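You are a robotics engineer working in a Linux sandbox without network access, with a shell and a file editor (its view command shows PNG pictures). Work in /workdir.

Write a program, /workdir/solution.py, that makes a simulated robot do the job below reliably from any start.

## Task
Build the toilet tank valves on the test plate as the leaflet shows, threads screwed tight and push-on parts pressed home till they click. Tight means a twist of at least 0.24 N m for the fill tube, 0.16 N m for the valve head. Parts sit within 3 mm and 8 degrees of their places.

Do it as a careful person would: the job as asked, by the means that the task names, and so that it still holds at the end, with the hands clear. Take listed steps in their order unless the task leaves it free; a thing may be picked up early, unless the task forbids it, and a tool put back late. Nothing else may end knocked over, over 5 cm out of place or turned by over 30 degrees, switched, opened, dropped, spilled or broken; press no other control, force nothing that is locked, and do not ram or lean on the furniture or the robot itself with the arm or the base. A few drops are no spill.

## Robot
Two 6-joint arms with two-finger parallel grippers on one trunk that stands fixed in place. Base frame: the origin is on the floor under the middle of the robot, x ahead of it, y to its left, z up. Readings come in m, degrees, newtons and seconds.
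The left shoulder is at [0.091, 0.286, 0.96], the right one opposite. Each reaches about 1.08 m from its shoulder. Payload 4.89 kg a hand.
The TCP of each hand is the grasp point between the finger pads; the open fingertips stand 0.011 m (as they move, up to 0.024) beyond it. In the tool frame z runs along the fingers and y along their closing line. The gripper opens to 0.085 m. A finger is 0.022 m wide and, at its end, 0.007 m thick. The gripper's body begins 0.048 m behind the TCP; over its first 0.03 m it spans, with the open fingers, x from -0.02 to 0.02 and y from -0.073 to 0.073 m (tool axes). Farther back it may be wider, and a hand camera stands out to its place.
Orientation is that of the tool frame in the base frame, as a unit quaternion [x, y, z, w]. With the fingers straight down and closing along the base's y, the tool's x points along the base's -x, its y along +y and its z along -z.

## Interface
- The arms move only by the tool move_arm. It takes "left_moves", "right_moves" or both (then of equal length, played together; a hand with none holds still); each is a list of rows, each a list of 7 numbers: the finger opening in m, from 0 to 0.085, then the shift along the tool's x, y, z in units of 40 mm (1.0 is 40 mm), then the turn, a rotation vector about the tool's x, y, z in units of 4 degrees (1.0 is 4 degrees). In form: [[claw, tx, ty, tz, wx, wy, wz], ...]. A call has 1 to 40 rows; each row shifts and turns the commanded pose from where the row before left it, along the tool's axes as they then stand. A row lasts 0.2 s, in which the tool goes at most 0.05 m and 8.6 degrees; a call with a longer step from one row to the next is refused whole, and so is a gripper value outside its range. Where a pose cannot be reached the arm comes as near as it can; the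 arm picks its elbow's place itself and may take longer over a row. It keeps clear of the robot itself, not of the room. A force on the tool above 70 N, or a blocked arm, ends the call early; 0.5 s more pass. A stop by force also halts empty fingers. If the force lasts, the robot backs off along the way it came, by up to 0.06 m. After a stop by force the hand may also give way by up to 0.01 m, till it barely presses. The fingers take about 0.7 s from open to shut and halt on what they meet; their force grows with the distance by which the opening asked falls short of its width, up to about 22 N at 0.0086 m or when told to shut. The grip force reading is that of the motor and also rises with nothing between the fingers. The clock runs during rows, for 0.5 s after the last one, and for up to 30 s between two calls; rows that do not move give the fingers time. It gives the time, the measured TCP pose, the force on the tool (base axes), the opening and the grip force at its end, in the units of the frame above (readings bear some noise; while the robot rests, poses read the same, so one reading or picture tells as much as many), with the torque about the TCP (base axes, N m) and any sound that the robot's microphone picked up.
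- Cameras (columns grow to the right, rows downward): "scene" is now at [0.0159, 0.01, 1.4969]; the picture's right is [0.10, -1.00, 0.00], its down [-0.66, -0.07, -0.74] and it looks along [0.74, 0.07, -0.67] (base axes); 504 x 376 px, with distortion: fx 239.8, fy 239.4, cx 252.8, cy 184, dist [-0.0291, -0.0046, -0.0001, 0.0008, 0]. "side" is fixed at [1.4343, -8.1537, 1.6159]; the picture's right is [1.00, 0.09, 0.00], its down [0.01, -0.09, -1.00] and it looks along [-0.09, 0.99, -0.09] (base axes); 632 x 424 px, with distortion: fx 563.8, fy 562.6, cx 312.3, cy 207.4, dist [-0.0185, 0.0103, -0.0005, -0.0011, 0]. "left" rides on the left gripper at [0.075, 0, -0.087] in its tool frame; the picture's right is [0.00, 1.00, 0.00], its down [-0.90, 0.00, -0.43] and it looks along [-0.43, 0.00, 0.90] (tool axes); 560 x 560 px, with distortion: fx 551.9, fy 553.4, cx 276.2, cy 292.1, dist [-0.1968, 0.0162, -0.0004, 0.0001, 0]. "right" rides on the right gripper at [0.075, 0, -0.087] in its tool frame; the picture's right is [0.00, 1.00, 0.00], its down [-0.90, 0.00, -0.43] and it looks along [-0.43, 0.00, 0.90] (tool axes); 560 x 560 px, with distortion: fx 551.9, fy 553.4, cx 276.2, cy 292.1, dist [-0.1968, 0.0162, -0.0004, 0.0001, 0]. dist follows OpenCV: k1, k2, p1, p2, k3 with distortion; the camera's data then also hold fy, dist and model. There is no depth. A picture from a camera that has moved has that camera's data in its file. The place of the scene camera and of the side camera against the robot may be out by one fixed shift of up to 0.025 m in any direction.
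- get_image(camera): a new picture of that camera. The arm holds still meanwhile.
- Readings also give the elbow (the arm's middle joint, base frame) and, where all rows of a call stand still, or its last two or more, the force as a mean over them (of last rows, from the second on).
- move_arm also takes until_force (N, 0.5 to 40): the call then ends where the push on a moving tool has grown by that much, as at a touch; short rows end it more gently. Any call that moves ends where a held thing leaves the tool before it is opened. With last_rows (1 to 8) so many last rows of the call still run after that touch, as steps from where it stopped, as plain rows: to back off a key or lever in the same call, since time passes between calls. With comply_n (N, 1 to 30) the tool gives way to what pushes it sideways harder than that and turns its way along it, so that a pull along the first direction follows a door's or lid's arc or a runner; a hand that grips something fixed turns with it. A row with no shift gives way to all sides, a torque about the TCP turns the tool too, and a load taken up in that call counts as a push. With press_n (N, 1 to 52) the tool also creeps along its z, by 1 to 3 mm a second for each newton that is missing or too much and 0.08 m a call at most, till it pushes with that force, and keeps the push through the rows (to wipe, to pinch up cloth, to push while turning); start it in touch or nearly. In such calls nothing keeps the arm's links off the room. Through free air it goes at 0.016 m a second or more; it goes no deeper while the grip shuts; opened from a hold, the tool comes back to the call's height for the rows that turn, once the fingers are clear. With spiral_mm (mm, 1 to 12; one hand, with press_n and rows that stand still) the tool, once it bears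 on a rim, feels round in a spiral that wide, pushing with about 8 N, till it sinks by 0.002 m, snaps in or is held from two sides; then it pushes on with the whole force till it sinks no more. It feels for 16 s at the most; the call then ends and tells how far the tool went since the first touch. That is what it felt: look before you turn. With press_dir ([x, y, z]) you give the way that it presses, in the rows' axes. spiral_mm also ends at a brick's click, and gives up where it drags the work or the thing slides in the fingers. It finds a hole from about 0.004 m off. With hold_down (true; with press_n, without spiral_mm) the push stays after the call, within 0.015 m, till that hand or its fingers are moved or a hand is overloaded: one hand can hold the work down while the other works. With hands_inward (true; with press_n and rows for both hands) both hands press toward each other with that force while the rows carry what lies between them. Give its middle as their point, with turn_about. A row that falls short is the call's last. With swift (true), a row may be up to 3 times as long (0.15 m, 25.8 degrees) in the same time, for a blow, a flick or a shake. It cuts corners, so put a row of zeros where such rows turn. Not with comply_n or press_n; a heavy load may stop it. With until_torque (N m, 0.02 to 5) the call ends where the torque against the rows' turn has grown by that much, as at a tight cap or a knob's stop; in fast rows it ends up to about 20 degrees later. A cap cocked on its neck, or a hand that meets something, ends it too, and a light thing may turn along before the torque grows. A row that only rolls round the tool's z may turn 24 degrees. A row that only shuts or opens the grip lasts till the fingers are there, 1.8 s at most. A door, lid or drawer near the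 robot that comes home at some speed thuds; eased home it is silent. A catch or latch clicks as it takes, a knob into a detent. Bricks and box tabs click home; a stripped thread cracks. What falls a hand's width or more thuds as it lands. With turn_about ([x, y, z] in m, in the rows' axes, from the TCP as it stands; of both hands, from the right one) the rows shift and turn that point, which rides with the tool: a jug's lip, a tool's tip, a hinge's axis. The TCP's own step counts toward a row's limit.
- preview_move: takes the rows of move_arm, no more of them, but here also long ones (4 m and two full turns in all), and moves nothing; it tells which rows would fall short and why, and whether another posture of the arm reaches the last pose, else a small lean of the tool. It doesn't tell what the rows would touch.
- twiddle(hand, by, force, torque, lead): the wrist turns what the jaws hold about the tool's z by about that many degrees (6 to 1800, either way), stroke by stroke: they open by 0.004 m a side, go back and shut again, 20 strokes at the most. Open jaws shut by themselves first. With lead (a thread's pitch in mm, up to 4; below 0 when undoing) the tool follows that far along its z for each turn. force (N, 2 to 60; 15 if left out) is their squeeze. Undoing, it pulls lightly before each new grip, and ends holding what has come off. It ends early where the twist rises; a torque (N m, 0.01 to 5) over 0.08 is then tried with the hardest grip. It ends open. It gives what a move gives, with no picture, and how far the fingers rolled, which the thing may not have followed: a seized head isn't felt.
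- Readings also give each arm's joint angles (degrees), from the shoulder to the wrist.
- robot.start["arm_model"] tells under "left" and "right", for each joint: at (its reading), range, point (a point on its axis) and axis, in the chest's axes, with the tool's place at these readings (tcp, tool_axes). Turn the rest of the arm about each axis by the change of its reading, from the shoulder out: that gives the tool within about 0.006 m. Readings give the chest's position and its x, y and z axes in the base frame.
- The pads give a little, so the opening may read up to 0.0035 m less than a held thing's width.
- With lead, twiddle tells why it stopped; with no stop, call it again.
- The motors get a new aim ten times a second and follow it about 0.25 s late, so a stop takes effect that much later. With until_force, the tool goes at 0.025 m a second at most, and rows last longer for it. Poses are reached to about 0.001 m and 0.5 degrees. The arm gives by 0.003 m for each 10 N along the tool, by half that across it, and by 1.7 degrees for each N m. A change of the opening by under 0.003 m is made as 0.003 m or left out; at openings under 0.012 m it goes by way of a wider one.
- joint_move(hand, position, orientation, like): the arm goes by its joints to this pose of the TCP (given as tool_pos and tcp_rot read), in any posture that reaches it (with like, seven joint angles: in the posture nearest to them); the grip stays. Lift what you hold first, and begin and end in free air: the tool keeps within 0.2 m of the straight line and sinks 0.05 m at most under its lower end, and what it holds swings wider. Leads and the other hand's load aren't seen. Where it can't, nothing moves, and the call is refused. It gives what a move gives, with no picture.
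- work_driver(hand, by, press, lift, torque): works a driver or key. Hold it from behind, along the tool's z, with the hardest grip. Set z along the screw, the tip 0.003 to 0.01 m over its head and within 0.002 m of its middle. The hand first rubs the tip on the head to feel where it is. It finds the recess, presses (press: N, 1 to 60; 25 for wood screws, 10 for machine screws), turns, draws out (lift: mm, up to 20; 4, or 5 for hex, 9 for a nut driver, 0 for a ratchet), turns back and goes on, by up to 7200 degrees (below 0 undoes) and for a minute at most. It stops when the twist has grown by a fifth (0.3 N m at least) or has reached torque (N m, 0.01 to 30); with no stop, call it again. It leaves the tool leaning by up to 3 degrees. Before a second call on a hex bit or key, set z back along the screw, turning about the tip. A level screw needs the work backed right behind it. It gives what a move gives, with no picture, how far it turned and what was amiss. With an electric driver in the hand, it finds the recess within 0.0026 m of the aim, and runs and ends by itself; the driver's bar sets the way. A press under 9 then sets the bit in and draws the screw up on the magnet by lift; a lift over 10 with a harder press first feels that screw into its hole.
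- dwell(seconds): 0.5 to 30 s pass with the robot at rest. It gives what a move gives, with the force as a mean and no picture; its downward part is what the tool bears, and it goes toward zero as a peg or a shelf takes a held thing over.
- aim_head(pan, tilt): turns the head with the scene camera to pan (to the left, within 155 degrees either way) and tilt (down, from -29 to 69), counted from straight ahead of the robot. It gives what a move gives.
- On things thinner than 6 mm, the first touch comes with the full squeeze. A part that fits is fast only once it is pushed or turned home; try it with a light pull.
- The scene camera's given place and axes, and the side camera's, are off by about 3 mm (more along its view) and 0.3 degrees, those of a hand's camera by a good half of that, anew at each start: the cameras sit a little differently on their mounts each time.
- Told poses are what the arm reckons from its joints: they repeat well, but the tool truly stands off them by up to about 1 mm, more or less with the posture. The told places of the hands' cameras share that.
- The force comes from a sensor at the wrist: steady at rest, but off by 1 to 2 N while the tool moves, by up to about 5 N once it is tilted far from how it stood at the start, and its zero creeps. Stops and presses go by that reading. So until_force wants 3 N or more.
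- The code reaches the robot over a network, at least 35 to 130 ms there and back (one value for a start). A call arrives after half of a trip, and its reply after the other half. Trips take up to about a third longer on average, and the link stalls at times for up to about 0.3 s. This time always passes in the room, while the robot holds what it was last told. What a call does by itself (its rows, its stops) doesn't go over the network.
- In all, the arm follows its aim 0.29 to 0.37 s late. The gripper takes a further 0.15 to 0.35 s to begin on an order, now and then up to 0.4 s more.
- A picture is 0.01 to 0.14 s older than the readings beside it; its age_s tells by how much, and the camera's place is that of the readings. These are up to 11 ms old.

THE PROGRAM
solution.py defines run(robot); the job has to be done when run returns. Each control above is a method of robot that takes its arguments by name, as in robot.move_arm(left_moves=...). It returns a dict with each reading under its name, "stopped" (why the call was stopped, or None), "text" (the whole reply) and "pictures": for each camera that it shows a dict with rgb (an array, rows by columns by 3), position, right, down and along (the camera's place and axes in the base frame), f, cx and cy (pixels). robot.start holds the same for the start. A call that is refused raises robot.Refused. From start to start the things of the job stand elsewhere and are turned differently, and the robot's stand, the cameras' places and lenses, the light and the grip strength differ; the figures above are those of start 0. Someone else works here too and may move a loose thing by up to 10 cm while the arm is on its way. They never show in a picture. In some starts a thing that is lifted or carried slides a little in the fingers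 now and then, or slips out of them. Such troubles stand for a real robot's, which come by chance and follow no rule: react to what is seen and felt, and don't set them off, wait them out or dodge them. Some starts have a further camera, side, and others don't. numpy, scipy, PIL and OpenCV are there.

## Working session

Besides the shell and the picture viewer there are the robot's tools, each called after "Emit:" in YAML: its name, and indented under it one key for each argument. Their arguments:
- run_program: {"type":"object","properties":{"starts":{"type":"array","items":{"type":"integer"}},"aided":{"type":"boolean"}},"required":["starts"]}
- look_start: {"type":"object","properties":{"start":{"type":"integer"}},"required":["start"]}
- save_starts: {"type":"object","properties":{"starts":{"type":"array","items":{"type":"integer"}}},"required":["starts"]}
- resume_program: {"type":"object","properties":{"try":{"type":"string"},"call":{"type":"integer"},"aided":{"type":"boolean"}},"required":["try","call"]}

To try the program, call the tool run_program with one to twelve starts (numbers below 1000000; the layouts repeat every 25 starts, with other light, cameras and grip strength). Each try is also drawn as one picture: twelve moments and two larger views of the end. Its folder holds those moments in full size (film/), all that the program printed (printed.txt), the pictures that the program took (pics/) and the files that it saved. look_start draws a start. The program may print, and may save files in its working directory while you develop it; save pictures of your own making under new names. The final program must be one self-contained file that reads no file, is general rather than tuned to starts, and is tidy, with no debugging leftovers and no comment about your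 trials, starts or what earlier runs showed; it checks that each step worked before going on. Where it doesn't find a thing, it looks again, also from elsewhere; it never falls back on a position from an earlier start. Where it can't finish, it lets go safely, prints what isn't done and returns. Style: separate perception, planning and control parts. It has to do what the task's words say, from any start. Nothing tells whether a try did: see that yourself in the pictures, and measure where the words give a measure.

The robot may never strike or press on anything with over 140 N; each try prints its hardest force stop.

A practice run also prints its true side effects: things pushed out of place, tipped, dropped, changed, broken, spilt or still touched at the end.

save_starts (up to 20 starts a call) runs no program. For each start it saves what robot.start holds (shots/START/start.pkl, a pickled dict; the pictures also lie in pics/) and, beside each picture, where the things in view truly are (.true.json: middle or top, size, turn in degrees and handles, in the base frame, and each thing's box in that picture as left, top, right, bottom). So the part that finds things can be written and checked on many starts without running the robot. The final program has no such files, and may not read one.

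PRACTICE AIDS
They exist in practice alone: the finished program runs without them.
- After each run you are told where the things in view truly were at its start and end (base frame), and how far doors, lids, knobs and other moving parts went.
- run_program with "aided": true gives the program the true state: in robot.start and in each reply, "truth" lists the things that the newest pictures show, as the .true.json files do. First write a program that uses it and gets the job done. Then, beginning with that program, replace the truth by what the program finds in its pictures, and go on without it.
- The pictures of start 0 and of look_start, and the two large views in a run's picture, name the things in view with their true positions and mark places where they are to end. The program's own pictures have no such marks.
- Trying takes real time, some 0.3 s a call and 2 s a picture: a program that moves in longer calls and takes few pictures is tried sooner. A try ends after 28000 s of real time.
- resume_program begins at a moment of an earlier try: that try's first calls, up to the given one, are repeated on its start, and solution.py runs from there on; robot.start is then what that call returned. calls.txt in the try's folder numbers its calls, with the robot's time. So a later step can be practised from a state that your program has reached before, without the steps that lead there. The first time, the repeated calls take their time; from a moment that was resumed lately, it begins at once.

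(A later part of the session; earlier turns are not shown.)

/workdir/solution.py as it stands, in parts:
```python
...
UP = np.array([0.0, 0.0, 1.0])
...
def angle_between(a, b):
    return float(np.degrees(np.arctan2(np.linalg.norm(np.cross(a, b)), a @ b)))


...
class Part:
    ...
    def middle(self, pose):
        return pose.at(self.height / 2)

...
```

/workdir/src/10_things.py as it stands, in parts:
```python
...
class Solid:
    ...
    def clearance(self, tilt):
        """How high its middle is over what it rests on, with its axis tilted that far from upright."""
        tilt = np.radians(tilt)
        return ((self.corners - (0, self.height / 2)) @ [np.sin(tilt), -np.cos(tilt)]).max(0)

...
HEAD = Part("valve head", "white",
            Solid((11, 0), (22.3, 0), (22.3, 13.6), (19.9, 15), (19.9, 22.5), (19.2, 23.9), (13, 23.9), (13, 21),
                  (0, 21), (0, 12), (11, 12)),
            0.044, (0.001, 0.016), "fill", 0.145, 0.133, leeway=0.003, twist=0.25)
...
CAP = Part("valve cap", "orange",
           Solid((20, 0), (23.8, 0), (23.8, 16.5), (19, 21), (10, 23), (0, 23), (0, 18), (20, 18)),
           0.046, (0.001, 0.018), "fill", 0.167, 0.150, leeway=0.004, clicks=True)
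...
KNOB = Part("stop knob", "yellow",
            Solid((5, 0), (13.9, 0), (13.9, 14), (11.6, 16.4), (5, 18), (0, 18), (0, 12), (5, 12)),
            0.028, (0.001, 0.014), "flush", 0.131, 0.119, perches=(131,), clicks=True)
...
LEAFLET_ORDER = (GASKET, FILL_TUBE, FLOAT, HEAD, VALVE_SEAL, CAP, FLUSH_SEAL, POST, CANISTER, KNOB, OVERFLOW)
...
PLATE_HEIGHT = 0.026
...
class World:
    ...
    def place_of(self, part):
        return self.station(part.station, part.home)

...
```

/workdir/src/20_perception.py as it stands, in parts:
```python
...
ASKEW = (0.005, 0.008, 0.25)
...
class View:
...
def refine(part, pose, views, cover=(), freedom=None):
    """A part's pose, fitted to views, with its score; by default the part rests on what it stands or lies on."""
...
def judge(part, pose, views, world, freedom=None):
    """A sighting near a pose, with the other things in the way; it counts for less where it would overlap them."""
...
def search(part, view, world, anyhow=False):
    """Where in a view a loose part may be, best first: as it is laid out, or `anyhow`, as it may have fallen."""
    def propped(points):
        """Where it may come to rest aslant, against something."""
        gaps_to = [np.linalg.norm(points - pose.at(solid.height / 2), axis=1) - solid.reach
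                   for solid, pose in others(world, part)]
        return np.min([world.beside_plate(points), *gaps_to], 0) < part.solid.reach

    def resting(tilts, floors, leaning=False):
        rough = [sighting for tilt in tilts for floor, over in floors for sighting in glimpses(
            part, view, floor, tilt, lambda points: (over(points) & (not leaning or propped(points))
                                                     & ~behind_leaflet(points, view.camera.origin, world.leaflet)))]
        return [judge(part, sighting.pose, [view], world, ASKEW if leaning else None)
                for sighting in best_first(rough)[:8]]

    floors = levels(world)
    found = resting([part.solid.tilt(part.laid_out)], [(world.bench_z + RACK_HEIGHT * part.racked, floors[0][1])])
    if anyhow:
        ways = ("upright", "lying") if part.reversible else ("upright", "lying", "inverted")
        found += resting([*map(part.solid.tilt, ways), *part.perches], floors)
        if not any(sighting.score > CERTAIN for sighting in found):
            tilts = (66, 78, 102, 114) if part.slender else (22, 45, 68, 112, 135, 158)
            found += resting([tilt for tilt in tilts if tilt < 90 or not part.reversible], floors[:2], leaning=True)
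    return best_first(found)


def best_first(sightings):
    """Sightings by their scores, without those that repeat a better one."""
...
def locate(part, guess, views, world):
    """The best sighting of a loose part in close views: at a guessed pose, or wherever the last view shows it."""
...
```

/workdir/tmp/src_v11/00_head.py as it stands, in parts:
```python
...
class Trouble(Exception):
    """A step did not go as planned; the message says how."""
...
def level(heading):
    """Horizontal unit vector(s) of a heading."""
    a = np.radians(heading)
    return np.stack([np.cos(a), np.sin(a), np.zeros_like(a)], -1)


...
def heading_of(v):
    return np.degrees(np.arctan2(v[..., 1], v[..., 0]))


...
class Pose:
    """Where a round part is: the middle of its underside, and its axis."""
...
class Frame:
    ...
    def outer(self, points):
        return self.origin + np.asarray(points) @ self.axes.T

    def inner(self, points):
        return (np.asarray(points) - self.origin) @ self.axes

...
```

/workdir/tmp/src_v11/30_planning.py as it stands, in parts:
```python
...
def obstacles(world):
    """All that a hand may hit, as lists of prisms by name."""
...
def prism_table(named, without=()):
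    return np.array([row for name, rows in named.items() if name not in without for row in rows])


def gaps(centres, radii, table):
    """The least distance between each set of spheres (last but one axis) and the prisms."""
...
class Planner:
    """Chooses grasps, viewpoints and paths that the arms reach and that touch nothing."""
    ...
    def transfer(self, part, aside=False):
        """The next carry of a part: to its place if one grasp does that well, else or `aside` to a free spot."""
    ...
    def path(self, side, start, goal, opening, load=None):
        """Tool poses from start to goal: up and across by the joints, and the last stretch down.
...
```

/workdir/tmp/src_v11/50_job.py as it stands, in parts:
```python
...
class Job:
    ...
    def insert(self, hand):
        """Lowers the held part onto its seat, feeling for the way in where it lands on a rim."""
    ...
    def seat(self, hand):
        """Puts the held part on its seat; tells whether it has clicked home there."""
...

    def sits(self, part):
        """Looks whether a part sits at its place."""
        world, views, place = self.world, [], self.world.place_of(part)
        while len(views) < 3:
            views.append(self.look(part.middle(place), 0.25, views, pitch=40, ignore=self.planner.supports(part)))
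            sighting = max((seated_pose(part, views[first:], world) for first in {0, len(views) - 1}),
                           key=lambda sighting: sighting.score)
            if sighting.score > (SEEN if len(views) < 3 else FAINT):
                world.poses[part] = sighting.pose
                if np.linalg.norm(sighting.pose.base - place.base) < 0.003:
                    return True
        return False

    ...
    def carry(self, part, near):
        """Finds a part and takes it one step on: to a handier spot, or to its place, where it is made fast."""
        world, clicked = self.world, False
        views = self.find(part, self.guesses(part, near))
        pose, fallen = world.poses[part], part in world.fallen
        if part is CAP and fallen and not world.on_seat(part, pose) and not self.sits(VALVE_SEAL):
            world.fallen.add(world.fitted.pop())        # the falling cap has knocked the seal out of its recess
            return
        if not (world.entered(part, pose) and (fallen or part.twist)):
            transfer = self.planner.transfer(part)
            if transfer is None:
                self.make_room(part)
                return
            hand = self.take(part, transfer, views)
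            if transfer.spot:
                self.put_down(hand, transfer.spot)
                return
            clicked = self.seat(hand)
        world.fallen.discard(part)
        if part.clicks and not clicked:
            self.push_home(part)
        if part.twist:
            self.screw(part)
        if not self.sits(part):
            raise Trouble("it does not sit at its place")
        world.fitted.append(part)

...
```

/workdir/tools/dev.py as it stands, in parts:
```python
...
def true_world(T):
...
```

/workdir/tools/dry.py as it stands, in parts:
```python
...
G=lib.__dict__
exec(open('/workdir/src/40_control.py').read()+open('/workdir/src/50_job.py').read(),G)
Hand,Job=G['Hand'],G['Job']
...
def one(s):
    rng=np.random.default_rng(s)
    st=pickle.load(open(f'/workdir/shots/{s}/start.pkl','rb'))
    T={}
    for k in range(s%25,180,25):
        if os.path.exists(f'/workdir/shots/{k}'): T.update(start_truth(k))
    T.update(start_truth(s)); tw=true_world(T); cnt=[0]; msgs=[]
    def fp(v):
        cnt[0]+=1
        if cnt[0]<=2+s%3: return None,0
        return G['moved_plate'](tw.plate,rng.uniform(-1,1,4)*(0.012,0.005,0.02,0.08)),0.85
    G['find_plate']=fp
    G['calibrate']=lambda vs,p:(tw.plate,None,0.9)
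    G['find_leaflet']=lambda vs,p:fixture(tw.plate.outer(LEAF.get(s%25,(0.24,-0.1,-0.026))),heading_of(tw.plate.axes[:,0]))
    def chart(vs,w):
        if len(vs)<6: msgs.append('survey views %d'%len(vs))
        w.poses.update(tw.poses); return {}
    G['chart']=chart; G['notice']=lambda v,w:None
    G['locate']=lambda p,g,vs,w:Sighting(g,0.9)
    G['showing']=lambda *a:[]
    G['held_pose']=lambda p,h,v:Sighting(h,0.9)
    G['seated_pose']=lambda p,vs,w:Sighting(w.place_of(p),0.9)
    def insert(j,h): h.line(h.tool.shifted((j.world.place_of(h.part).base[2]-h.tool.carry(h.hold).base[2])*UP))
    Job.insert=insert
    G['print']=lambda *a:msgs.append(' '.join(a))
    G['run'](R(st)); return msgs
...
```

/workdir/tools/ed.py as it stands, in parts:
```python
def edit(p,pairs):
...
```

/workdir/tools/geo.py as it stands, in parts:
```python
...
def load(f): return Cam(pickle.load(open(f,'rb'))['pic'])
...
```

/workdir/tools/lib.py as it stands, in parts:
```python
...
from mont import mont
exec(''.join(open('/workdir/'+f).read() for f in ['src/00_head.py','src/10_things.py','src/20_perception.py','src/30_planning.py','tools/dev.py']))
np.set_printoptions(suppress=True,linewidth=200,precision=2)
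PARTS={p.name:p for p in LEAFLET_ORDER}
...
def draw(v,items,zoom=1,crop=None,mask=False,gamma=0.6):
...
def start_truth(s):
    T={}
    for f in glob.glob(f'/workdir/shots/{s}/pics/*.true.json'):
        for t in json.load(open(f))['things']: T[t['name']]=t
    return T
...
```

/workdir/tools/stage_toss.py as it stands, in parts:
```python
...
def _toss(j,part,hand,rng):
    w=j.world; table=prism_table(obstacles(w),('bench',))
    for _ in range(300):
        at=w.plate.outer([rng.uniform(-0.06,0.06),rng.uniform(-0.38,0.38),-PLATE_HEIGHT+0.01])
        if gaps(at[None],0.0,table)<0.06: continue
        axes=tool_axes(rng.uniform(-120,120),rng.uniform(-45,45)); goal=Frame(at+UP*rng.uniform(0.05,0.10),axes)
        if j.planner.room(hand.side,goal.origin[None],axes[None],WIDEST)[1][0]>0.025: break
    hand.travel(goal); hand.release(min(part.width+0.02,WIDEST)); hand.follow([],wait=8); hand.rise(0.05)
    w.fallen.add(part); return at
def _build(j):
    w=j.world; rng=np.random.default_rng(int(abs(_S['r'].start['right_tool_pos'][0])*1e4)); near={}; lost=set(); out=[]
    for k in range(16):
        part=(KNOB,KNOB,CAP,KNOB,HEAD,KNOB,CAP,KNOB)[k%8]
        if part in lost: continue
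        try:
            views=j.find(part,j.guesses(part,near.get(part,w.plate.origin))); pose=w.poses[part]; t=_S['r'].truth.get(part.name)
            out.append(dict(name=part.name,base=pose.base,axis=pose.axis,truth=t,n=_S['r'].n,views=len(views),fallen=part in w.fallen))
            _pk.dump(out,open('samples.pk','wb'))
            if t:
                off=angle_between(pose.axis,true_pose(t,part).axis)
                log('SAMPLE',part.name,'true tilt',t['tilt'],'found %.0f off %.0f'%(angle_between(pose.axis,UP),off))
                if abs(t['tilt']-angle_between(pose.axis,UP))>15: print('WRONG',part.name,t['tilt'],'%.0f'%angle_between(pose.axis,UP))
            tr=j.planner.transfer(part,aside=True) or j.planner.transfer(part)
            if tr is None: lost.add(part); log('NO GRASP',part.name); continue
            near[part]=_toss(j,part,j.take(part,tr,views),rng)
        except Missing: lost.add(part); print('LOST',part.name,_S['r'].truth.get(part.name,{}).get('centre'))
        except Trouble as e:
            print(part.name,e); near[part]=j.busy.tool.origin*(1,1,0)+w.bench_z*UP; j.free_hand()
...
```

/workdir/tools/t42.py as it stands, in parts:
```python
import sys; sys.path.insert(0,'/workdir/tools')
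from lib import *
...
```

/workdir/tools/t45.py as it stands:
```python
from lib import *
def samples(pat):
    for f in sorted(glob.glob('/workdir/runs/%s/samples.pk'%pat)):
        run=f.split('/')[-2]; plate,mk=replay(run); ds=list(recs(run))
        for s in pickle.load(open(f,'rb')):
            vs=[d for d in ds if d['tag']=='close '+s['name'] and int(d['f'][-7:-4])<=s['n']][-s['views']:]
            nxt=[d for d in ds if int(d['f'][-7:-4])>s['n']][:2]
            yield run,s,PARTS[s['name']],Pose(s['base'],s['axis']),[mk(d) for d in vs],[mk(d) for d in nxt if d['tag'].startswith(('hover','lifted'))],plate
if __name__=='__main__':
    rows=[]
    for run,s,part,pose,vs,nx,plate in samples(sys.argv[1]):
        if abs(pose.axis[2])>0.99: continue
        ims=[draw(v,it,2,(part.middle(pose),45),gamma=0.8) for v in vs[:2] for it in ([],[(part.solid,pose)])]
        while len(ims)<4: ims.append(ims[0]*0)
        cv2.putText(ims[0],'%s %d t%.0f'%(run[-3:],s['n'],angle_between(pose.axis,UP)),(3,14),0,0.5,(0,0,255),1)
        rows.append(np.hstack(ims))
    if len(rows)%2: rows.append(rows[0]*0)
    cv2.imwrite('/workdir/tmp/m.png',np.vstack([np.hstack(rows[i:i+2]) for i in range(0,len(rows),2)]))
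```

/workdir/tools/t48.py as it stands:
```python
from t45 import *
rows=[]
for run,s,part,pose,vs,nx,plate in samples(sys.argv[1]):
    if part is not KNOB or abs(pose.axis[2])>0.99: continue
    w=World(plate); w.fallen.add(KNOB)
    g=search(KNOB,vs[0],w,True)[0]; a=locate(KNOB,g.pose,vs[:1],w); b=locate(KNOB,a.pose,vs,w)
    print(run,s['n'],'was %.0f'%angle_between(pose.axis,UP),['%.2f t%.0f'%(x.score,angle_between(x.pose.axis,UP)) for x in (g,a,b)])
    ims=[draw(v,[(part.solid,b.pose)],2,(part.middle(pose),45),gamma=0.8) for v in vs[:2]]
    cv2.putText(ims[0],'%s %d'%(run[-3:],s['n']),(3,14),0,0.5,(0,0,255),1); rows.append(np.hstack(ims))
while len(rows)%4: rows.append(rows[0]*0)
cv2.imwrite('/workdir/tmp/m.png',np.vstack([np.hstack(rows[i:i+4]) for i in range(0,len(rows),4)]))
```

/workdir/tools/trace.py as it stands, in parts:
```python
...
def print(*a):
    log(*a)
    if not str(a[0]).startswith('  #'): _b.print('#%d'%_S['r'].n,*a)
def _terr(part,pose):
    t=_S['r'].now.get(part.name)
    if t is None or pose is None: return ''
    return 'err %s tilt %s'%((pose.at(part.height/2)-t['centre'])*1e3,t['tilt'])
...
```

```bash
cd /workdir; python - <<'E'
import sys; sys.path.insert(0,'/workdir/tools')
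from ed import edit
edit('src/20_perception.py',[('def resting(tilts, floors, leaning=False):','def resting(tilts, floors, freedom=None, leaning=False):'),
('''        return [judge(part, sighting.pose, [view], world, ASKEW if leaning else None)
                for sighting in best_first(rough)[:8]]
''','''        return [judge(part, sighting.pose, [view], world, freedom) for sighting in best_first(rough)[:8]]
'''),('''        found += resting([*map(part.solid.tilt, ways), *part.perches], floors)
''','''        found += resting(map(part.solid.tilt, ways), floors) + resting(part.perches, floors, ASKEW)
'''),('floors[:2], leaning=True)','floors[:2], ASKEW, True)')])
edit('src/50_job.py',[('''            clicked = self.seat(hand)
''','''            clicked = self.seat(hand)
            if part.clicks and not clicked and not self.sits(part, within=0.005):
                raise Trouble("it has not stayed on its seat")
'''),('def sits(self, part):','def sits(self, part, within=0.003):'),
('''sighting.pose.base - place.base) < 0.003:''','''sighting.pose.base - place.base) < within:''')])
E
awk 'length>120' src/*.py; python tools/t48.py '041*'
python - <<'E'
import sys; sys.path.insert(0,'/workdir/tools')
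from ed import edit
edit('tools/stage_toss.py',[("part=(KNOB,KNOB,CAP,KNOB,HEAD,KNOB,CAP,KNOB)[k%8]","part=KNOB"),("range(16)","range(14)"),("t=_S['r'].truth.get(part.name)","t=_S['r'].now.get(part.name)"),("rng.uniform(0.05,0.10)","rng.uniform(0.08,0.14)")])
E
tools/build.sh tools/stage_toss.py
```

```text
041_start225 148 was 83 ['0.94 t90', '0.94 t89', '0.90 t86']
041_start227 118 was 90 ['0.91 t90', '0.93 t89', '0.86 t90']
041_start229 97 was 57 ['0.80 t133', '0.80 t133', '0.79 t131']
041_start230 164 was 43 ['0.62 t0', '0.60 t0', '0.94 t10']
041_start230 183 was 88 ['0.86 t90', '0.93 t89', '0.92 t88']
041_start230 202 was 81 ['0.66 t90', '0.66 t90', '0.70 t90']
041_start230 241 was 48 ['0.89 t131', '0.89 t131', '0.85 t131']
041_start230 322 was 86 ['0.70 t88', '0.86 t86', '0.74 t86']
2236 solution.py
```

Emit:
run_program:
  starts: [231,233,234,235,236,237]
  aided: true

```text
start 231: the program ran to its end; ended at 768 s after 296 calls; force stops 0; side effects: none; picture: runs/042_start231/film.png
truly, at the start (base frame, m): shank gasket middle [0.674, -0.055, 0.745], turned 23.0 degrees; float cup middle [0.937, -0.032, 0.764], turned -166.0 degrees; valve seal middle [0.732, -0.036, 0.746], turned 78.0 degrees; flush seal middle [0.68, -0.353, 0.745], turned -98.0 degrees; flush canister middle [0.92, -0.128, 0.782], turned -129.0 degrees; fill tube middle [0.73, 0.351, 0.756], turned 130.0 degrees; valve head middle [0.683, 0.048, 0.753], turned 141.0 degrees; valve cap middle [1.053, 0.2, 0.751], turned 173.0 degrees; guide post middle [0.87, 0.25, 0.81], turned -90.0 degrees; stop knob middle [0.682, -0.135, 0.749], turned -115.0 degrees; overflow tube middle [0.87, 0.18, 0.808], turned -90.0 degrees
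truly, at the end (base frame, m): shank gasket middle [0.674, -0.055, 0.745], turned 23.0 degrees; float cup middle [0.937, -0.032, 0.764], turned -166.0 degrees; valve seal middle [0.732, -0.036, 0.746], turned 78.0 degrees; flush seal middle [0.68, -0.353, 0.745], turned -98.0 degrees; flush canister middle [0.92, -0.128, 0.782], turned -129.0 degrees; fill tube middle [0.735, 0.357, 0.756], turned 47.0 degrees; valve head middle [0.683, 0.048, 0.753], turned 141.0 degrees; valve cap middle [1.053, 0.2, 0.751], turned 173.0 degrees; guide post middle [0.87, 0.25, 0.81], turned -90.0 degrees; stop knob middle [0.813, 0.287, 0.749], turned -52.0 degrees; overflow tube middle [0.87, 0.18, 0.808], turned -90.0 degrees
#33 CHART missing flush canister
#296 END 768s

start 233: the program ran to its end; ended at 720 s after 284 calls; force stops 0; side effects: none; picture: runs/042_start233/film.png
truly, at the start (base frame, m): shank gasket middle [0.781, 0.301, 0.745], turned 12.0 degrees; float cup middle [0.645, -0.006, 0.764], turned 53.0 degrees; valve seal middle [0.72, 0.237, 0.746], turned 151.0 degrees; flush seal middle [0.677, -0.237, 0.745], turned 95.0 degrees; flush canister middle [0.945, -0.031, 0.782], turned 143.0 degrees; fill tube middle [0.88, 0.15, 0.756], turned 160.0 degrees; valve head middle [0.708, 0.32, 0.753], turned -88.0 degrees; valve cap middle [0.696, 0.462, 0.751], turned 104.0 degrees; guide post middle [0.87, 0.3, 0.81], turned -90.0 degrees; stop knob middle [0.794, -0.237, 0.749], turned 23.0 degrees; overflow tube middle [0.87, 0.23, 0.808], turned -90.0 degrees
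truly, at the end (base frame, m): shank gasket middle [0.781, 0.301, 0.745], turned 12.0 degrees; float cup middle [0.645, -0.006, 0.764], turned 53.0 degrees; valve seal middle [0.72, 0.237, 0.746], turned 151.0 degrees; flush seal middle [0.677, -0.237, 0.745], turned 95.0 degrees; flush canister middle [0.945, -0.031, 0.782], turned 143.0 degrees; fill tube middle [0.88, 0.15, 0.756], turned 160.0 degrees; valve head middle [0.708, 0.32, 0.753], turned -88.0 degrees; valve cap middle [0.696, 0.462, 0.751], turned 104.0 degrees; guide post middle [0.87, 0.3, 0.81], turned -90.0 degrees; stop knob middle [0.878, -0.312, 0.749], turned 125.0 degrees; overflow tube middle [0.87, 0.23, 0.808], turned -90.0 degrees
#102 stop knob it left the fingers
#137 stop knob it left the fingers
#245 stop knob it left the fingers
#284 END 720s

start 234: the program ran to its end; ended at 746 s after 285 calls; force stops 0; side effects: none; picture: runs/042_start234/film.png
truly, at the start (base frame, m): shank gasket middle [0.69, -0.221, 0.745], turned -127.0 degrees; float cup middle [0.699, 0.352, 0.764], turned -94.0 degrees; valve seal middle [0.689, -0.161, 0.746], turned -105.0 degrees; flush seal middle [0.692, -0.318, 0.745], turned -153.0 degrees; flush canister middle [0.932, -0.358, 0.782], turned 169.0 degrees; fill tube middle [0.688, -0.054, 0.756], turned -70.0 degrees; valve head middle [0.672, 0.067, 0.753], turned 14.0 degrees; valve cap middle [0.744, 0.271, 0.751], turned 78.0 degrees; guide post middle [0.87, 0.15, 0.81], turned -90.0 degrees; stop knob middle [0.772, -0.434, 0.749], turned 168.0 degrees; overflow tube middle [0.87, 0.08, 0.808], turned -90.0 degrees
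truly, at the end (base frame, m): shank gasket middle [0.69, -0.221, 0.745], turned -127.0 degrees; float cup middle [0.699, 0.352, 0.764], turned -94.0 degrees; valve seal middle [0.689, -0.161, 0.746], turned -105.0 degrees; flush seal middle [0.686, -0.324, 0.745], turned -169.0 degrees; flush canister middle [0.932, -0.358, 0.782], turned 169.0 degrees; fill tube middle [0.688, -0.054, 0.756], turned -70.0 degrees; valve head middle [0.672, 0.067, 0.753], turned 14.0 degrees; valve cap middle [0.744, 0.271, 0.751], turned 78.0 degrees; guide post middle [0.87, 0.15, 0.81], turned -90.0 degrees; stop knob middle [0.96, -0.326, 0.753], turned -130.0 degrees; overflow tube middle [0.87, 0.08, 0.808], turned -90.0 degrees
#86 stop knob it left the fingers
#104 stop knob it left the fingers
#201 NOTICE flush seal [-134.  -152.8  -26. ] [-127.4 -147.1  -26. ] err [ 0.   2.1 -1.6] tilt 0
#233 stop knob it left the fingers
#250 stop knob it left the fingers
#285 END 746s

start 235: the program ran to its end; ended at 438 s after 167 calls; force stops 0; side effects: none; picture: runs/042_start235/film.png
truly, at the start (base frame, m): shank gasket middle [0.84, 0.193, 0.745], turned -136.0 degrees; float cup middle [0.688, -0.069, 0.764], turned -135.0 degrees; valve seal middle [0.832, 0.131, 0.746], turned 159.0 degrees; flush seal middle [0.792, -0.31, 0.745], turned 3.0 degrees; flush canister middle [0.694, -0.212, 0.782], turned 56.0 degrees; fill tube middle [0.756, 0.345, 0.756], turned 80.0 degrees; valve head middle [0.729, 0.075, 0.753], turned 49.0 degrees; valve cap middle [0.755, 0.226, 0.751], turned 98.0 degrees; guide post middle [0.92, 0.25, 0.81], turned -90.0 degrees; stop knob middle [0.786, -0.11, 0.749], turned -178.0 degrees; overflow tube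 middle [0.92, 0.18, 0.808], turned -90.0 degrees
truly, at the end (base frame, m): shank gasket middle [0.84, 0.193, 0.745], turned -136.0 degrees; float cup middle [0.688, -0.069, 0.764], turned -135.0 degrees; valve seal middle [0.832, 0.131, 0.746], turned 159.0 degrees; flush seal middle [0.792, -0.31, 0.745], turned 3.0 degrees; flush canister middle [0.694, -0.212, 0.782], turned 56.0 degrees; fill tube middle [0.756, 0.345, 0.756], turned 80.0 degrees; valve head middle [0.729, 0.075, 0.753], turned 49.0 degrees; valve cap middle [0.755, 0.226, 0.751], turned 98.0 degrees; guide post middle [0.92, 0.25, 0.81], turned -90.0 degrees; stop knob middle [0.912, -0.458, 0.753], turned 33.0 degrees; overflow tube middle [0.92, 0.18, 0.808], turned -90.0 degrees
#167 END 438s

start 236: the program ran to its end; ended at 746 s after 294 calls; force stops 0; side effects: none; picture: runs/042_start236/film.png
truly, at the start (base frame, m): shank gasket middle [0.733, 0.101, 0.745], turned -117.0 degrees; float cup middle [0.996, 0.022, 0.764], turned 42.0 degrees; valve seal middle [0.824, 0.092, 0.746], turned -112.0 degrees; flush seal middle [0.747, -0.036, 0.745], turned 59.0 degrees; flush canister middle [0.946, -0.365, 0.782], turned 38.0 degrees; fill tube middle [0.723, 0.203, 0.756], turned -168.0 degrees; valve head middle [0.732, 0.351, 0.753], turned -100.0 degrees; valve cap middle [0.849, 0.279, 0.751], turned -159.0 degrees; guide post middle [0.92, 0.2, 0.81], turned -90.0 degrees; stop knob middle [0.879, -0.506, 0.749], turned -168.0 degrees; overflow tube middle [0.92, 0.13, 0.808], turned -90.0 degrees
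truly, at the end (base frame, m): shank gasket middle [0.733, 0.101, 0.745], turned -117.0 degrees; float cup middle [0.996, 0.022, 0.764], turned 42.0 degrees; valve seal middle [0.824, 0.092, 0.746], turned -112.0 degrees; flush seal middle [0.747, -0.036, 0.745], turned 59.0 degrees; flush canister middle [0.946, -0.365, 0.782], turned 39.0 degrees; fill tube middle [0.723, 0.203, 0.756], turned -168.0 degrees; valve head middle [0.732, 0.351, 0.753], turned -100.0 degrees; valve cap middle [0.849, 0.279, 0.751], turned -159.0 degrees; guide post middle [0.92, 0.2, 0.81], turned -90.0 degrees; stop knob middle [0.892, -0.538, 0.749], turned -11.0 degrees; overflow tube middle [0.92, 0.13, 0.808], turned -90.0 degrees
#255 stop knob it left the fingers
#291 stop knob it left the fingers
#294 END 746s

start 237: the program ran to its end; ended at 583 s after 218 calls; force stops 0; side effects: tank stop knob on the floor; picture: runs/042_start237/film.png
truly, at the start (base frame, m): shank gasket middle [0.949, 0.099, 0.745], turned 80.0 degrees; float cup middle [0.792, 0.276, 0.764], turned 150.0 degrees; valve seal middle [0.964, 0.434, 0.746], turned 114.0 degrees; flush seal middle [0.677, -0.144, 0.745], turned 175.0 degrees; flush canister middle [0.865, -0.326, 0.782], turned -176.0 degrees; fill tube middle [0.67, 0.277, 0.756], turned -137.0 degrees; valve head middle [0.728, 0.167, 0.753], turned 86.0 degrees; valve cap middle [0.725, 0.402, 0.751], turned -124.0 degrees; guide post middle [0.87, 0.3, 0.81], turned -90.0 degrees; stop knob middle [0.759, -0.335, 0.749], turned 67.0 degrees; overflow tube middle [0.87, 0.23, 0.808], turned -90.0 degrees
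truly, at the end (base frame, m): shank gasket middle [0.949, 0.099, 0.745], turned 80.0 degrees; float cup middle [0.792, 0.276, 0.764], turned 150.0 degrees; valve seal middle [0.964, 0.434, 0.746], turned 114.0 degrees; flush seal middle [0.677, -0.144, 0.745], turned 175.0 degrees; flush canister middle [0.865, -0.326, 0.782], turned -176.0 degrees; fill tube middle [0.67, 0.277, 0.756], turned -137.0 degrees; valve head middle [0.728, 0.167, 0.753], turned 86.0 degrees; valve cap middle [0.725, 0.402, 0.751], turned -124.0 degrees; guide post middle [0.87, 0.3, 0.81], turned -90.0 degrees; stop knob middle [0.694, -1.233, 0.014], turned -123.0 degrees; overflow tube middle [0.87, 0.23, 0.808], turned -90.0 degrees
#217 LOST stop knob [0.694, -1.233, 0.014]
#218 END 583s
```

```bash
cd /workdir; cp tmp/final_v11.py solution.py; grep -h SAMPLE runs/042*/log.txt | awk '{print $2,$3,"tilt",$6,"found",$8}' | sort | uniq -c; cat > tools/t52.py <<'E'
from t45 import *
rows=[]
for run,s,part,pose,vs,nx,plate in samples(sys.argv[1]):
    if abs(pose.axis[2])>0.99: continue
    ims=[draw(v,[(part.solid,pose)],2,(part.middle(pose),42),gamma=0.8) for v in vs[-2:]]
    cv2.putText(ims[0],'%s %d t%.0f'%(run[-3:],s['n'],angle_between(pose.axis,UP)),(3,14),0,0.5,(0,0,255),1); rows.append(np.hstack(ims))
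while len(rows)%4: rows.append(rows[0]*0)
cv2.imwrite('/workdir/tmp/m.png',np.vstack([np.hstack(rows[i:i+4]) for i in range(0,len(rows),4)]))
E
python tools/t52.py '042*'
```

```text
     22 stop knob tilt 0 found 0
      1 stop knob tilt 0 found 8
      1 stop knob tilt 131 found 131
      1 stop knob tilt 131 found 132
      1 stop knob tilt 131 found 133
      1 stop knob tilt 131 found 134
      1 stop knob tilt 180 found 178
     25 stop knob tilt 180 found 180
      1 stop knob tilt 87 found 82
      2 stop knob tilt 87 found 84
      1 stop knob tilt 87 found 85
      1 stop knob tilt 87 found 86
      4 stop knob tilt 87 found 87
      1 stop knob tilt 90 found 86
      2 stop knob tilt 90 found 88
      3 stop knob tilt 90 found 89
      4 stop knob tilt 90 found 90
```

View /workdir/tmp/m.png

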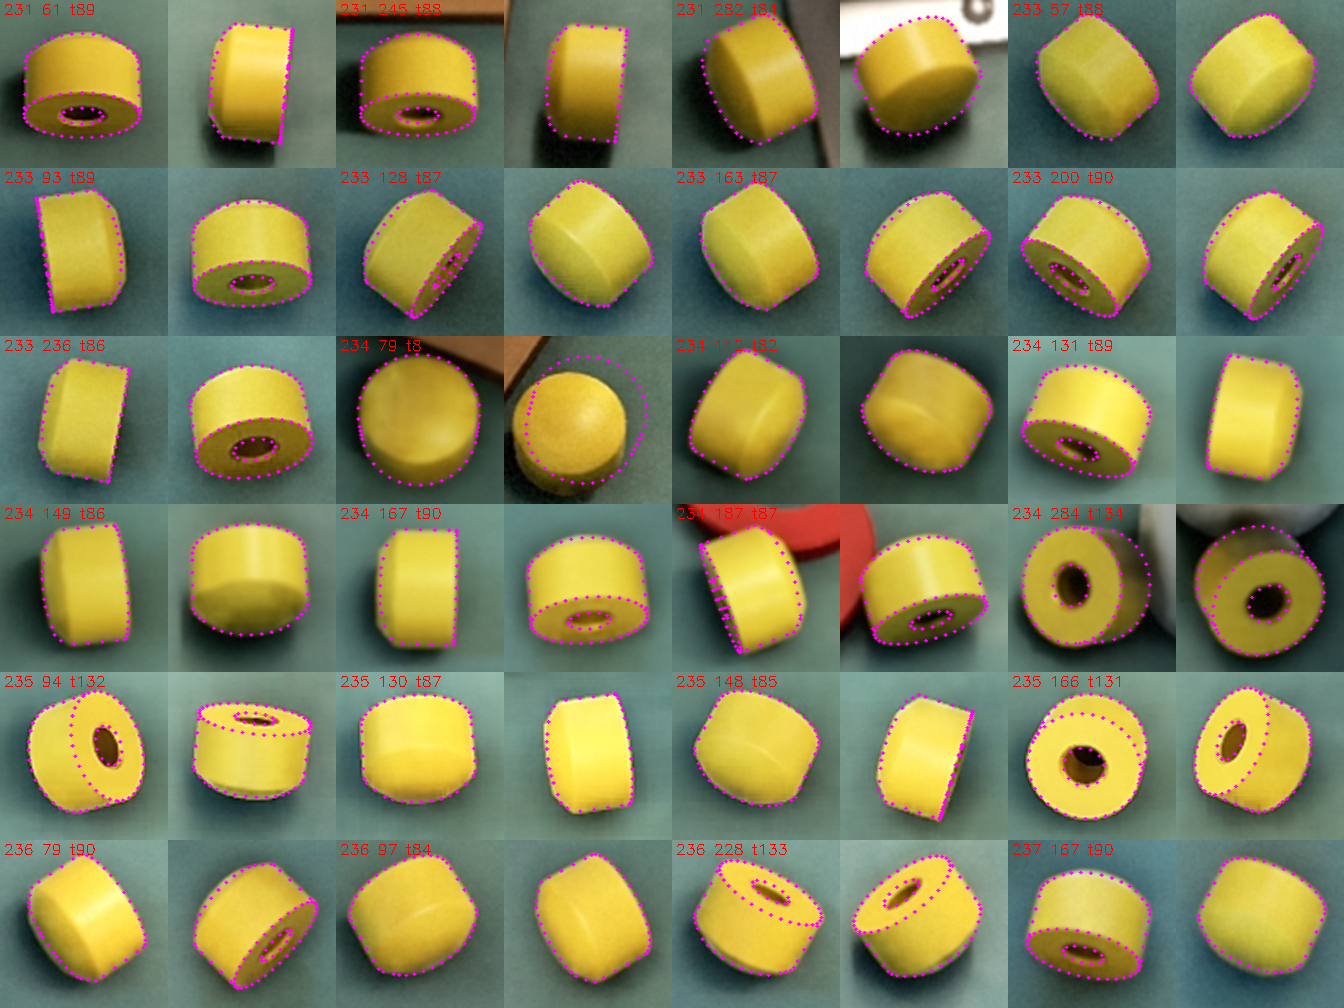

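```bash
cd /workdir; md5sum solution.py; tail -8 runs/042_start235/log.txt | cut -c1-200; echo; for r in 233 234 236; do echo "--- $r"; grep -B9 "left the fingers" runs/042_start$r/log.txt | grep -v "locate\|SAMPLE\|== find" | cut -c1-185; done
```

```text
6f44a55d4439e36f518ac4427597e3dd  solution.py
  #158 414s r 1  [0.8489, -0.3939, 0.8629] F [-0.1, 0.0, 1.1] Tz 0.01 w 0.048 0.1  ['heard: thud']
== find stop knob #160
 locate 0.90 1 (array([  34.7, -385. ,   -4.6]), array([ 68.4, -30.5, -66.3])) err [-1.1 -0.6  1.7] tilt 131
 locate 0.92 2 (array([  35.8, -385.4,   -7.1]), array([ 69. , -29.7, -66. ])) err [ 0.1 -0.9 -0.8] tilt 131
 found 2 views score 0.91 [  35.8 -385.4   -7.1] [ 69.  -29.7 -66. ] err [ 0.1 -0.9 -0.8] tilt 131
SAMPLE stop knob true tilt 131 found 131 off 42
NO GRASP stop knob
END 438s

--- 233
 found 2 views score 0.84 [  23.7 -299.3  -12.2] [ 14.7 -98.9   1.8] err [-0.4  0.  -1.6] tilt 90
 take right tilt -50 h 5 x -6 d 0 open 44 spot (array([ -20., -340.,  -26.]), array([  0.,   0., 100.])) cost 2.3
  #95 259s r 4 {'until_force': 8} [0.8474, -0.3449, 0.8064] F [-1.1, -0.8, -2.2] Tz -0.06 w 0.0441 0.1  
  #98 263s r 9 {'until_force': 6} [0.8477, -0.3445, 0.7667] F [-1.3, -1.2, -1.8] Tz -0.08 w 0.0441 0.1  
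  #100 268s r 7 {'until_force': 12} [0.8475, -0.3445, 0.7959] F [-0.3, -0.5, -2.3] Tz -0.01 w 0.0281 38.6  
 held 0.91 moved [-0.4  0.1 -0.2] 0.0 err [-0.4  0.2 -1.1] tilt 90
  #102 270s r 9  [0.8086, -0.2886, 0.8278] F [-0.3, -0.5, -1.0] Tz 0.01 w 0.0 25.7 row 6 (right hand): the held thing left the tool 
stop knob it left the fingers
--
 found 2 views score 0.79 [ -25.9 -307.4  -12.9] [61.4 78.8  5.1] err [-0.9 -1.  -2.1] tilt 87
 take right tilt -50 h 5 x -6 d 0 open 44 spot (array([ -20., -340.,  -26.]), array([  0.,   0., 100.])) cost 2.3
  #130 338s r 4 {'until_force': 8} [0.8094, -0.3092, 0.8064] F [1.0, 0.2, 0.4] Tz -0.02 w 0.0445 0.0  
  #133 342s r 8 {'until_force': 6} [0.8084, -0.3093, 0.767] F [1.3, 0.1, 0.6] Tz -0.03 w 0.0445 0.0  
  #135 346s r 7 {'until_force': 12} [0.8085, -0.309, 0.7967] F [1.3, 0.6, -0.1] Tz -0.03 w 0.0281 39.3  
 held 0.99 moved [-0.6 -0.1 -0.4] 0.1 err [-1.3 -1.7 -1.8] tilt 88
  #137 352s r 37  [0.8432, -0.3013, 0.8307] F [1.0, 0.0, -0.7] Tz -0.01 w 0.0 31.6 row 23 (right hand): the held thing left the tool 
stop knob it left the fingers
--
 found 2 views score 0.88 [ 170.2 -395.   -12.7] [37.9 92.3  6.3] err [-1.  -0.6 -1.8] tilt 87
 take right tilt -90 h 8 x 0 d 6 open 44 spot (array([ -11. , -260. ,  -12.1]), array([-100.,    0.,    0.])) cost 3.7
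  #238 609s r 4 {'until_force': 8} [0.9903, -0.4097, 0.8059] F [0.2, 0.0, -0.3] Tz 0.02 w 0.0445 0.0  
  #241 612s r 8 {'until_force': 6} [0.992, -0.4098, 0.7693] F [-1.0, 0.3, 0.1] Tz 0.01 w 0.0445 0.1  
  #243 616s r 7 {'until_force': 12} [0.9921, -0.4094, 0.7993] F [0.4, 0.0, -0.7] Tz 0.01 w 0.0281 38.7  
 held 0.99 moved [ 0.1 -0.   0.2] 0.0 err [-0.5 -1.3 -2.1] tilt 87
  #245 624s r 35  [0.8406, -0.3916, 0.8566] F [0.1, 0.0, 1.1] Tz 0.0 w 0.0 31.7 row 35 (right hand): the held thing left the tool 
stop knob it left the fingers
--- 234
 found 2 views score 0.67 [ -2.9 313.7 -17.7] [-13.8  -4.9  98.9] err [-3.8 -1.   7.4] tilt 0
 take left tilt 4 h 2 x 1 d 0 open 44 spot (array([-60., 280., -26.]), array([  0.,   0., 100.])) cost 1.6
  #81 230s l 4 {'until_force': 8} [0.8142, 0.1446, 0.8096] F [0.0, -0.7, 1.3] Tz 0.04 w 0.0444 0.0  
  #84 234s l 8 {'until_force': 6} [0.8142, 0.1446, 0.7749] F [0.2, -0.8, 1.0] Tz 0.04 w 0.0444 0.0  
  #86 237s l 7 {'until_force': 12} [0.814, 0.1441, 0.7824] F [-0.1, -0.7, 0.9] Tz 0.02 w 0.0 22.4 row 4 (left hand): the held thing left the tool 
stop knob it left the fingers
--
 found 2 views score 0.99 [  5.6 316.  -26. ] [ -0.   0. 100.] err [-0.   0.7 -0.8] tilt 0
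 take right tilt -50 h 5 x -6 d 0 open 44 spot (array([-60., 280., -26.]), array([  0.,   0., 100.])) cost 2.4
  #97 274s r 4 {'until_force': 8} [0.8118, 0.1462, 0.7981] F [2.5, 0.4, 2.6] Tz -0.06 w 0.0439 0.0  
  #100 278s r 7 {'until_force': 6} [0.8116, 0.1465, 0.7649] F [2.4, 0.2, 2.6] Tz -0.05 w 0.0439 0.2  
  #102 281s r 7 {'until_force': 12} [0.8114, 0.146, 0.7945] F [2.5, -0.2, 2.2] Tz -0.01 w 0.0271 30.1  
 held 0.92 moved [-0.  -0.1 -0. ] 0.0 err [-0.3  0.1 -1.3] tilt 1
  #104 287s r 34  [0.9054, -0.2466, 0.8408] F [-1.4, 0.5, 0.3] Tz 0.08 w 0.0 18.7 row 23 (right hand): the held thing left the tool 
stop knob it left the fingers
--
 found 2 views score 0.84 [  46.1 -251.3   -8. ] [  -0.    0. -100.] err [ 0.   0.4 -0.8] tilt 180
 take right tilt 122 h 12 x -6 d 0 open 44 spot (array([ -20. , -251. ,  -12.1]), array([  -0., -100.,    0.])) cost 3.3
  #226 601s r 4 {'until_force': 8} [0.8683, -0.4368, 0.7971] F [3.7, 0.2, -0.7] Tz 0.42 w 0.0444 0.0  
  #229 604s r 8 {'until_force': 6} [0.8694, -0.4379, 0.7631] F [3.8, 0.1, -0.2] Tz 0.4 w 0.0444 0.0  
  #231 609s r 7 {'until_force': 12} [0.8692, -0.4378, 0.7924] F [4.0, -0.3, -0.8] Tz 0.4 w 0.0268 30.1  
 held 0.95 moved [ 0.  0. -0.] 0.1 err [ 0.3  0.5 -1.5] tilt 179
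  #233 611s r 11  [0.8575, -0.5022, 0.8317] F [0.6, 0.9, -1.0] Tz 0.05 w 0.0 24.4 row 9 (right hand): the held thing left the tool 
stop knob it left the fingers
--
 found 2 views score 0.78 [  43.7 -309.7   -8. ] [   0.   -0. -100.] err [ 0.6  1.  -0.8] tilt 180
 take right tilt 122 h 12 x -6 d 0 open 44 spot (array([ -80. , -269. ,  -12.1]), array([  0., 100.,   0.])) cost 3.3
  #243 637s r 4 {'until_force': 8} [0.8644, -0.4956, 0.7971] F [3.8, 0.0, -0.2] Tz 0.44 w 0.0444 0.1  
  #246 641s r 8 {'until_force': 6} [0.8654, -0.4961, 0.7631] F [4.0, 0.4, -0.5] Tz 0.46 w 0.0444 0.1  
  #248 644s r 7 {'until_force': 12} [0.865, -0.4956, 0.7925] F [4.0, 0.7, -0.8] Tz 0.41 w 0.0271 29.7  
 held 0.90 moved [0.1 0.1 0. ] 0.1 err [-0.2  0.1 -1.3] tilt 179
  #250 650s r 28  [0.8479, -0.5187, 0.8177] F [1.8, 0.1, 2.0] Tz 0.02 w 0.0 23.8 row 24 (right hand): the held thing left the tool 
stop knob it left the fingers
--- 236
 found 2 views score 0.99 [ -80.4 -377.3  -26. ] [ -0.   0. 100.] err [-0.2  0.3  0.6] tilt 0
 take right tilt 0 h 2 x 0 d 0 open 44 spot (array([ -80., -380.,  -26.]), array([  0.,   0., 100.])) cost 1.2
  #248 642s r 4 {'until_force': 8} [0.7902, -0.4977, 0.7988] F [-0.4, 0.1, 0.6] Tz 0.0 w 0.0439 0.1  
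  #251 646s r 7 {'until_force': 6} [0.7899, -0.497, 0.7665] F [-0.3, 0.0, 0.7] Tz 0.01 w 0.0439 0.2  
  #253 650s r 7 {'until_force': 12} [0.79, -0.4969, 0.7964] F [-0.4, -0.4, 0.0] Tz -0.02 w 0.0275 29.9  
 held 1.00 moved [0.4 0.  0.3] 0.0 err [-1.2  0.2  0.1] tilt 0
  #255 653s r 10  [0.8432, -0.3882, 0.8341] F [0.1, 0.0, 0.7] Tz -0.02 w 0.0 24.3 row 9 (right hand): the held thing left the tool 
stop knob it left the fingers
--
 found 2 views score 1.00 [  20.6 -451.2  -26. ] [  0.  -0. 100.] err [-0.1 -0.4  0.6] tilt 0
 take right tilt 0 h 2 x 0 d 0 open 44 spot (array([ -80., -300.,  -26.]), array([  0.,   0., 100.])) cost 1.6
  #284 727s r 4 {'until_force': 8} [0.891, -0.5709, 0.7985] F [-0.5, -0.3, 0.4] Tz 0.02 w 0.0439 0.0  
  #287 730s r 7 {'until_force': 6} [0.89, -0.5716, 0.7659] F [-0.5, -0.2, 0.3] Tz 0.04 w 0.0439 0.1  
  #289 734s r 7 {'until_force': 12} [0.8897, -0.571, 0.796] F [-0.6, -0.4, 0.2] Tz -0.02 w 0.0275 30.5  
 held 0.99 moved [0.2 0.  0.2] 0.0 err [-0.9  0.9  0.4] tilt 0
  #291 738s r 20  [0.8872, -0.5309, 0.8157] F [-0.4, -0.3, 0.6] Tz 0.02 w 0.0 22.0 row 10 (right hand): the held thing left the tool 
stop knob it left the fingers
```

```bash
cd /workdir; sed -n '/== find stop knob #[67][0-9]/,/ take /p' runs/042_start234/log.txt | tail -8 | cut -c1-170
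cat > tools/t53.py <<'E'
from t45 import *
for run,s,part,pose,vs,nx,plate in samples('042_start234'):
    if s['n']!=79: continue
    w=true_world(start_truth(109)); w.plate=plate; w.poses.pop(KNOB); w.fallen.add(KNOB)
    def f(x): return ('%.2f'%x.score,'t%.0f'%angle_between(x.pose.axis,UP),np.round(plate.inner(x.pose.base)*1e3).tolist())
    for v in vs: print([f(x) for x in search(KNOB,v,w,True)[:4]])
    true=Pose(plate.outer([0.0009,0.3147,-0.026]))
    print([f(judge(KNOB,true,u,w)) for u in (vs[:1],vs[1:],vs)],[f(refine(KNOB,true,u)) for u in (vs[:1],vs[1:],vs)])
    print(f(locate(KNOB,pose,vs,w)))
    cv2.imwrite('/workdir/tmp/m.png',np.hstack([draw(v,[(KNOB.solid,true)],1) for v in vs]))
E
python tools/t53.py
cat > tools/t54.py <<'E'
# share of resting poses of a small part for which the planner has a carry
from lib import *
rng=np.random.default_rng(1); part=PARTS[sys.argv[1]]; tilt=float(sys.argv[2]); ok=[]; t0=time.time()
for k in range(int(sys.argv[3])):
    s=100+k%25; st=pickle.load(open(f'/workdir/shots/{s}/start.pkl','rb')); T={}
    for j in range(s%25,180,25):
        if os.path.exists(f'/workdir/shots/{j}'): T.update(start_truth(j))
    w=true_world(T); P=Planner(st); P.world=w; i=LEAFLET_ORDER.index(part); w.fitted=list(LEAFLET_ORDER[:i])
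    for p in w.fitted: w.poses[p]=w.place_of(p)
    del w.poses[part]; table=prism_table(obstacles(w),('bench',))
    while True:
        at=w.plate.outer([rng.uniform(-0.22,0.2),rng.uniform(-0.45,0.4),-PLATE_HEIGHT+part.solid.clearance(tilt)])
        if gaps(at[None],0.0,table)>part.solid.reach+0.012: break
    hd=rng.uniform(0,360); ax=level(hd)*np.sin(np.radians(tilt))+UP*np.cos(np.radians(tilt)); w.poses[part]=Pose(at-ax*part.height/2,ax)
    t=P.transfer(part); ok.append(t is not None)
    if t is None: print('none',np.round(w.plate.inner(at)*1e3),'hd %.0f'%((hd-heading_of(w.plate.axes[:,0]))%360))
print(part.name,tilt,np.mean(ok),'%.0fs'%(time.time()-t0))
E
OMP_NUM_THREADS=1 python tools/t54.py 'stop knob' 131 40
```

```text
== find stop knob #72
 locate 1.00 1 (array([ -2.9, 313.7, -17.6]), array([-14.4,  -5.1,  98.8])) err [-3.9 -1.   7.4] tilt 0
 locate 0.66 2 (array([ -2.9, 313.7, -17.7]), array([-13.8,  -4.9,  98.9])) err [-3.8 -1.   7.4] tilt 0
 found 2 views score 0.67 [ -2.9 313.7 -17.7] [-13.8  -4.9  98.9] err [-3.8 -1.   7.4] tilt 0
SAMPLE stop knob true tilt 0 found 8 off 8
 take left tilt 4 h 2 x 1 d 0 open 44 spot (array([-60., 280., -26.]), array([  0.,   0., 100.])) cost 1.6
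[('1.00', 't9', [-3.0, 314.0, -18.0]), ('0.89', 't43', [2.0, 315.0, -18.0]), ('0.87', 't65', [2.0, 315.0, -13.0]), ('0.84', 't15', [-4.0, 314.0, -21.0])]
[('0.92', 't0', [-0.0, 315.0, -26.0]), ('0.76', 't180', [-1.0, 317.0, -8.0]), ('0.67', 't151', [-3.0, 320.0, -6.0]), ('0.48', 't90', [6.0, 313.0, -12.0])]
[('0.81', 't0', [-0.0, 315.0, -26.0]), ('0.92', 't0', [-0.0, 315.0, -26.0]), ('0.82', 't0', [-0.0, 315.0, -26.0])] [('0.81', 't0', [-0.0, 315.0, -26.0]), ('0.92', 't0', [-0.0, 315.0, -26.0]), ('0.82', 't0', [-0.0, 315.0, -26.0])]
('0.67', 't8', [-3.0, 314.0, -18.0])
none [ 111. -192.  -12.] hd 118
none [-16. 384. -12.] hd 346
none [ 84.  10. -12.] hd 100
none [  96. -324.  -12.] hd 295
none [148. -49. -12.] hd 99
none [ 131. -210.  -12.] hd 77
none [127. 303. -12.] hd 238
none [ 129. -397.  -12.] hd 297
none [-176.   88.  -12.] hd 92
none [ 85. 106. -12.] hd 155
none [144.  87. -12.] hd 292
none [-138.  397.  -12.] hd 88
none [101. 143. -12.] hd 46
none [ 99.  57. -12.] hd 330
stop knob 131.0 0.65 31s
```

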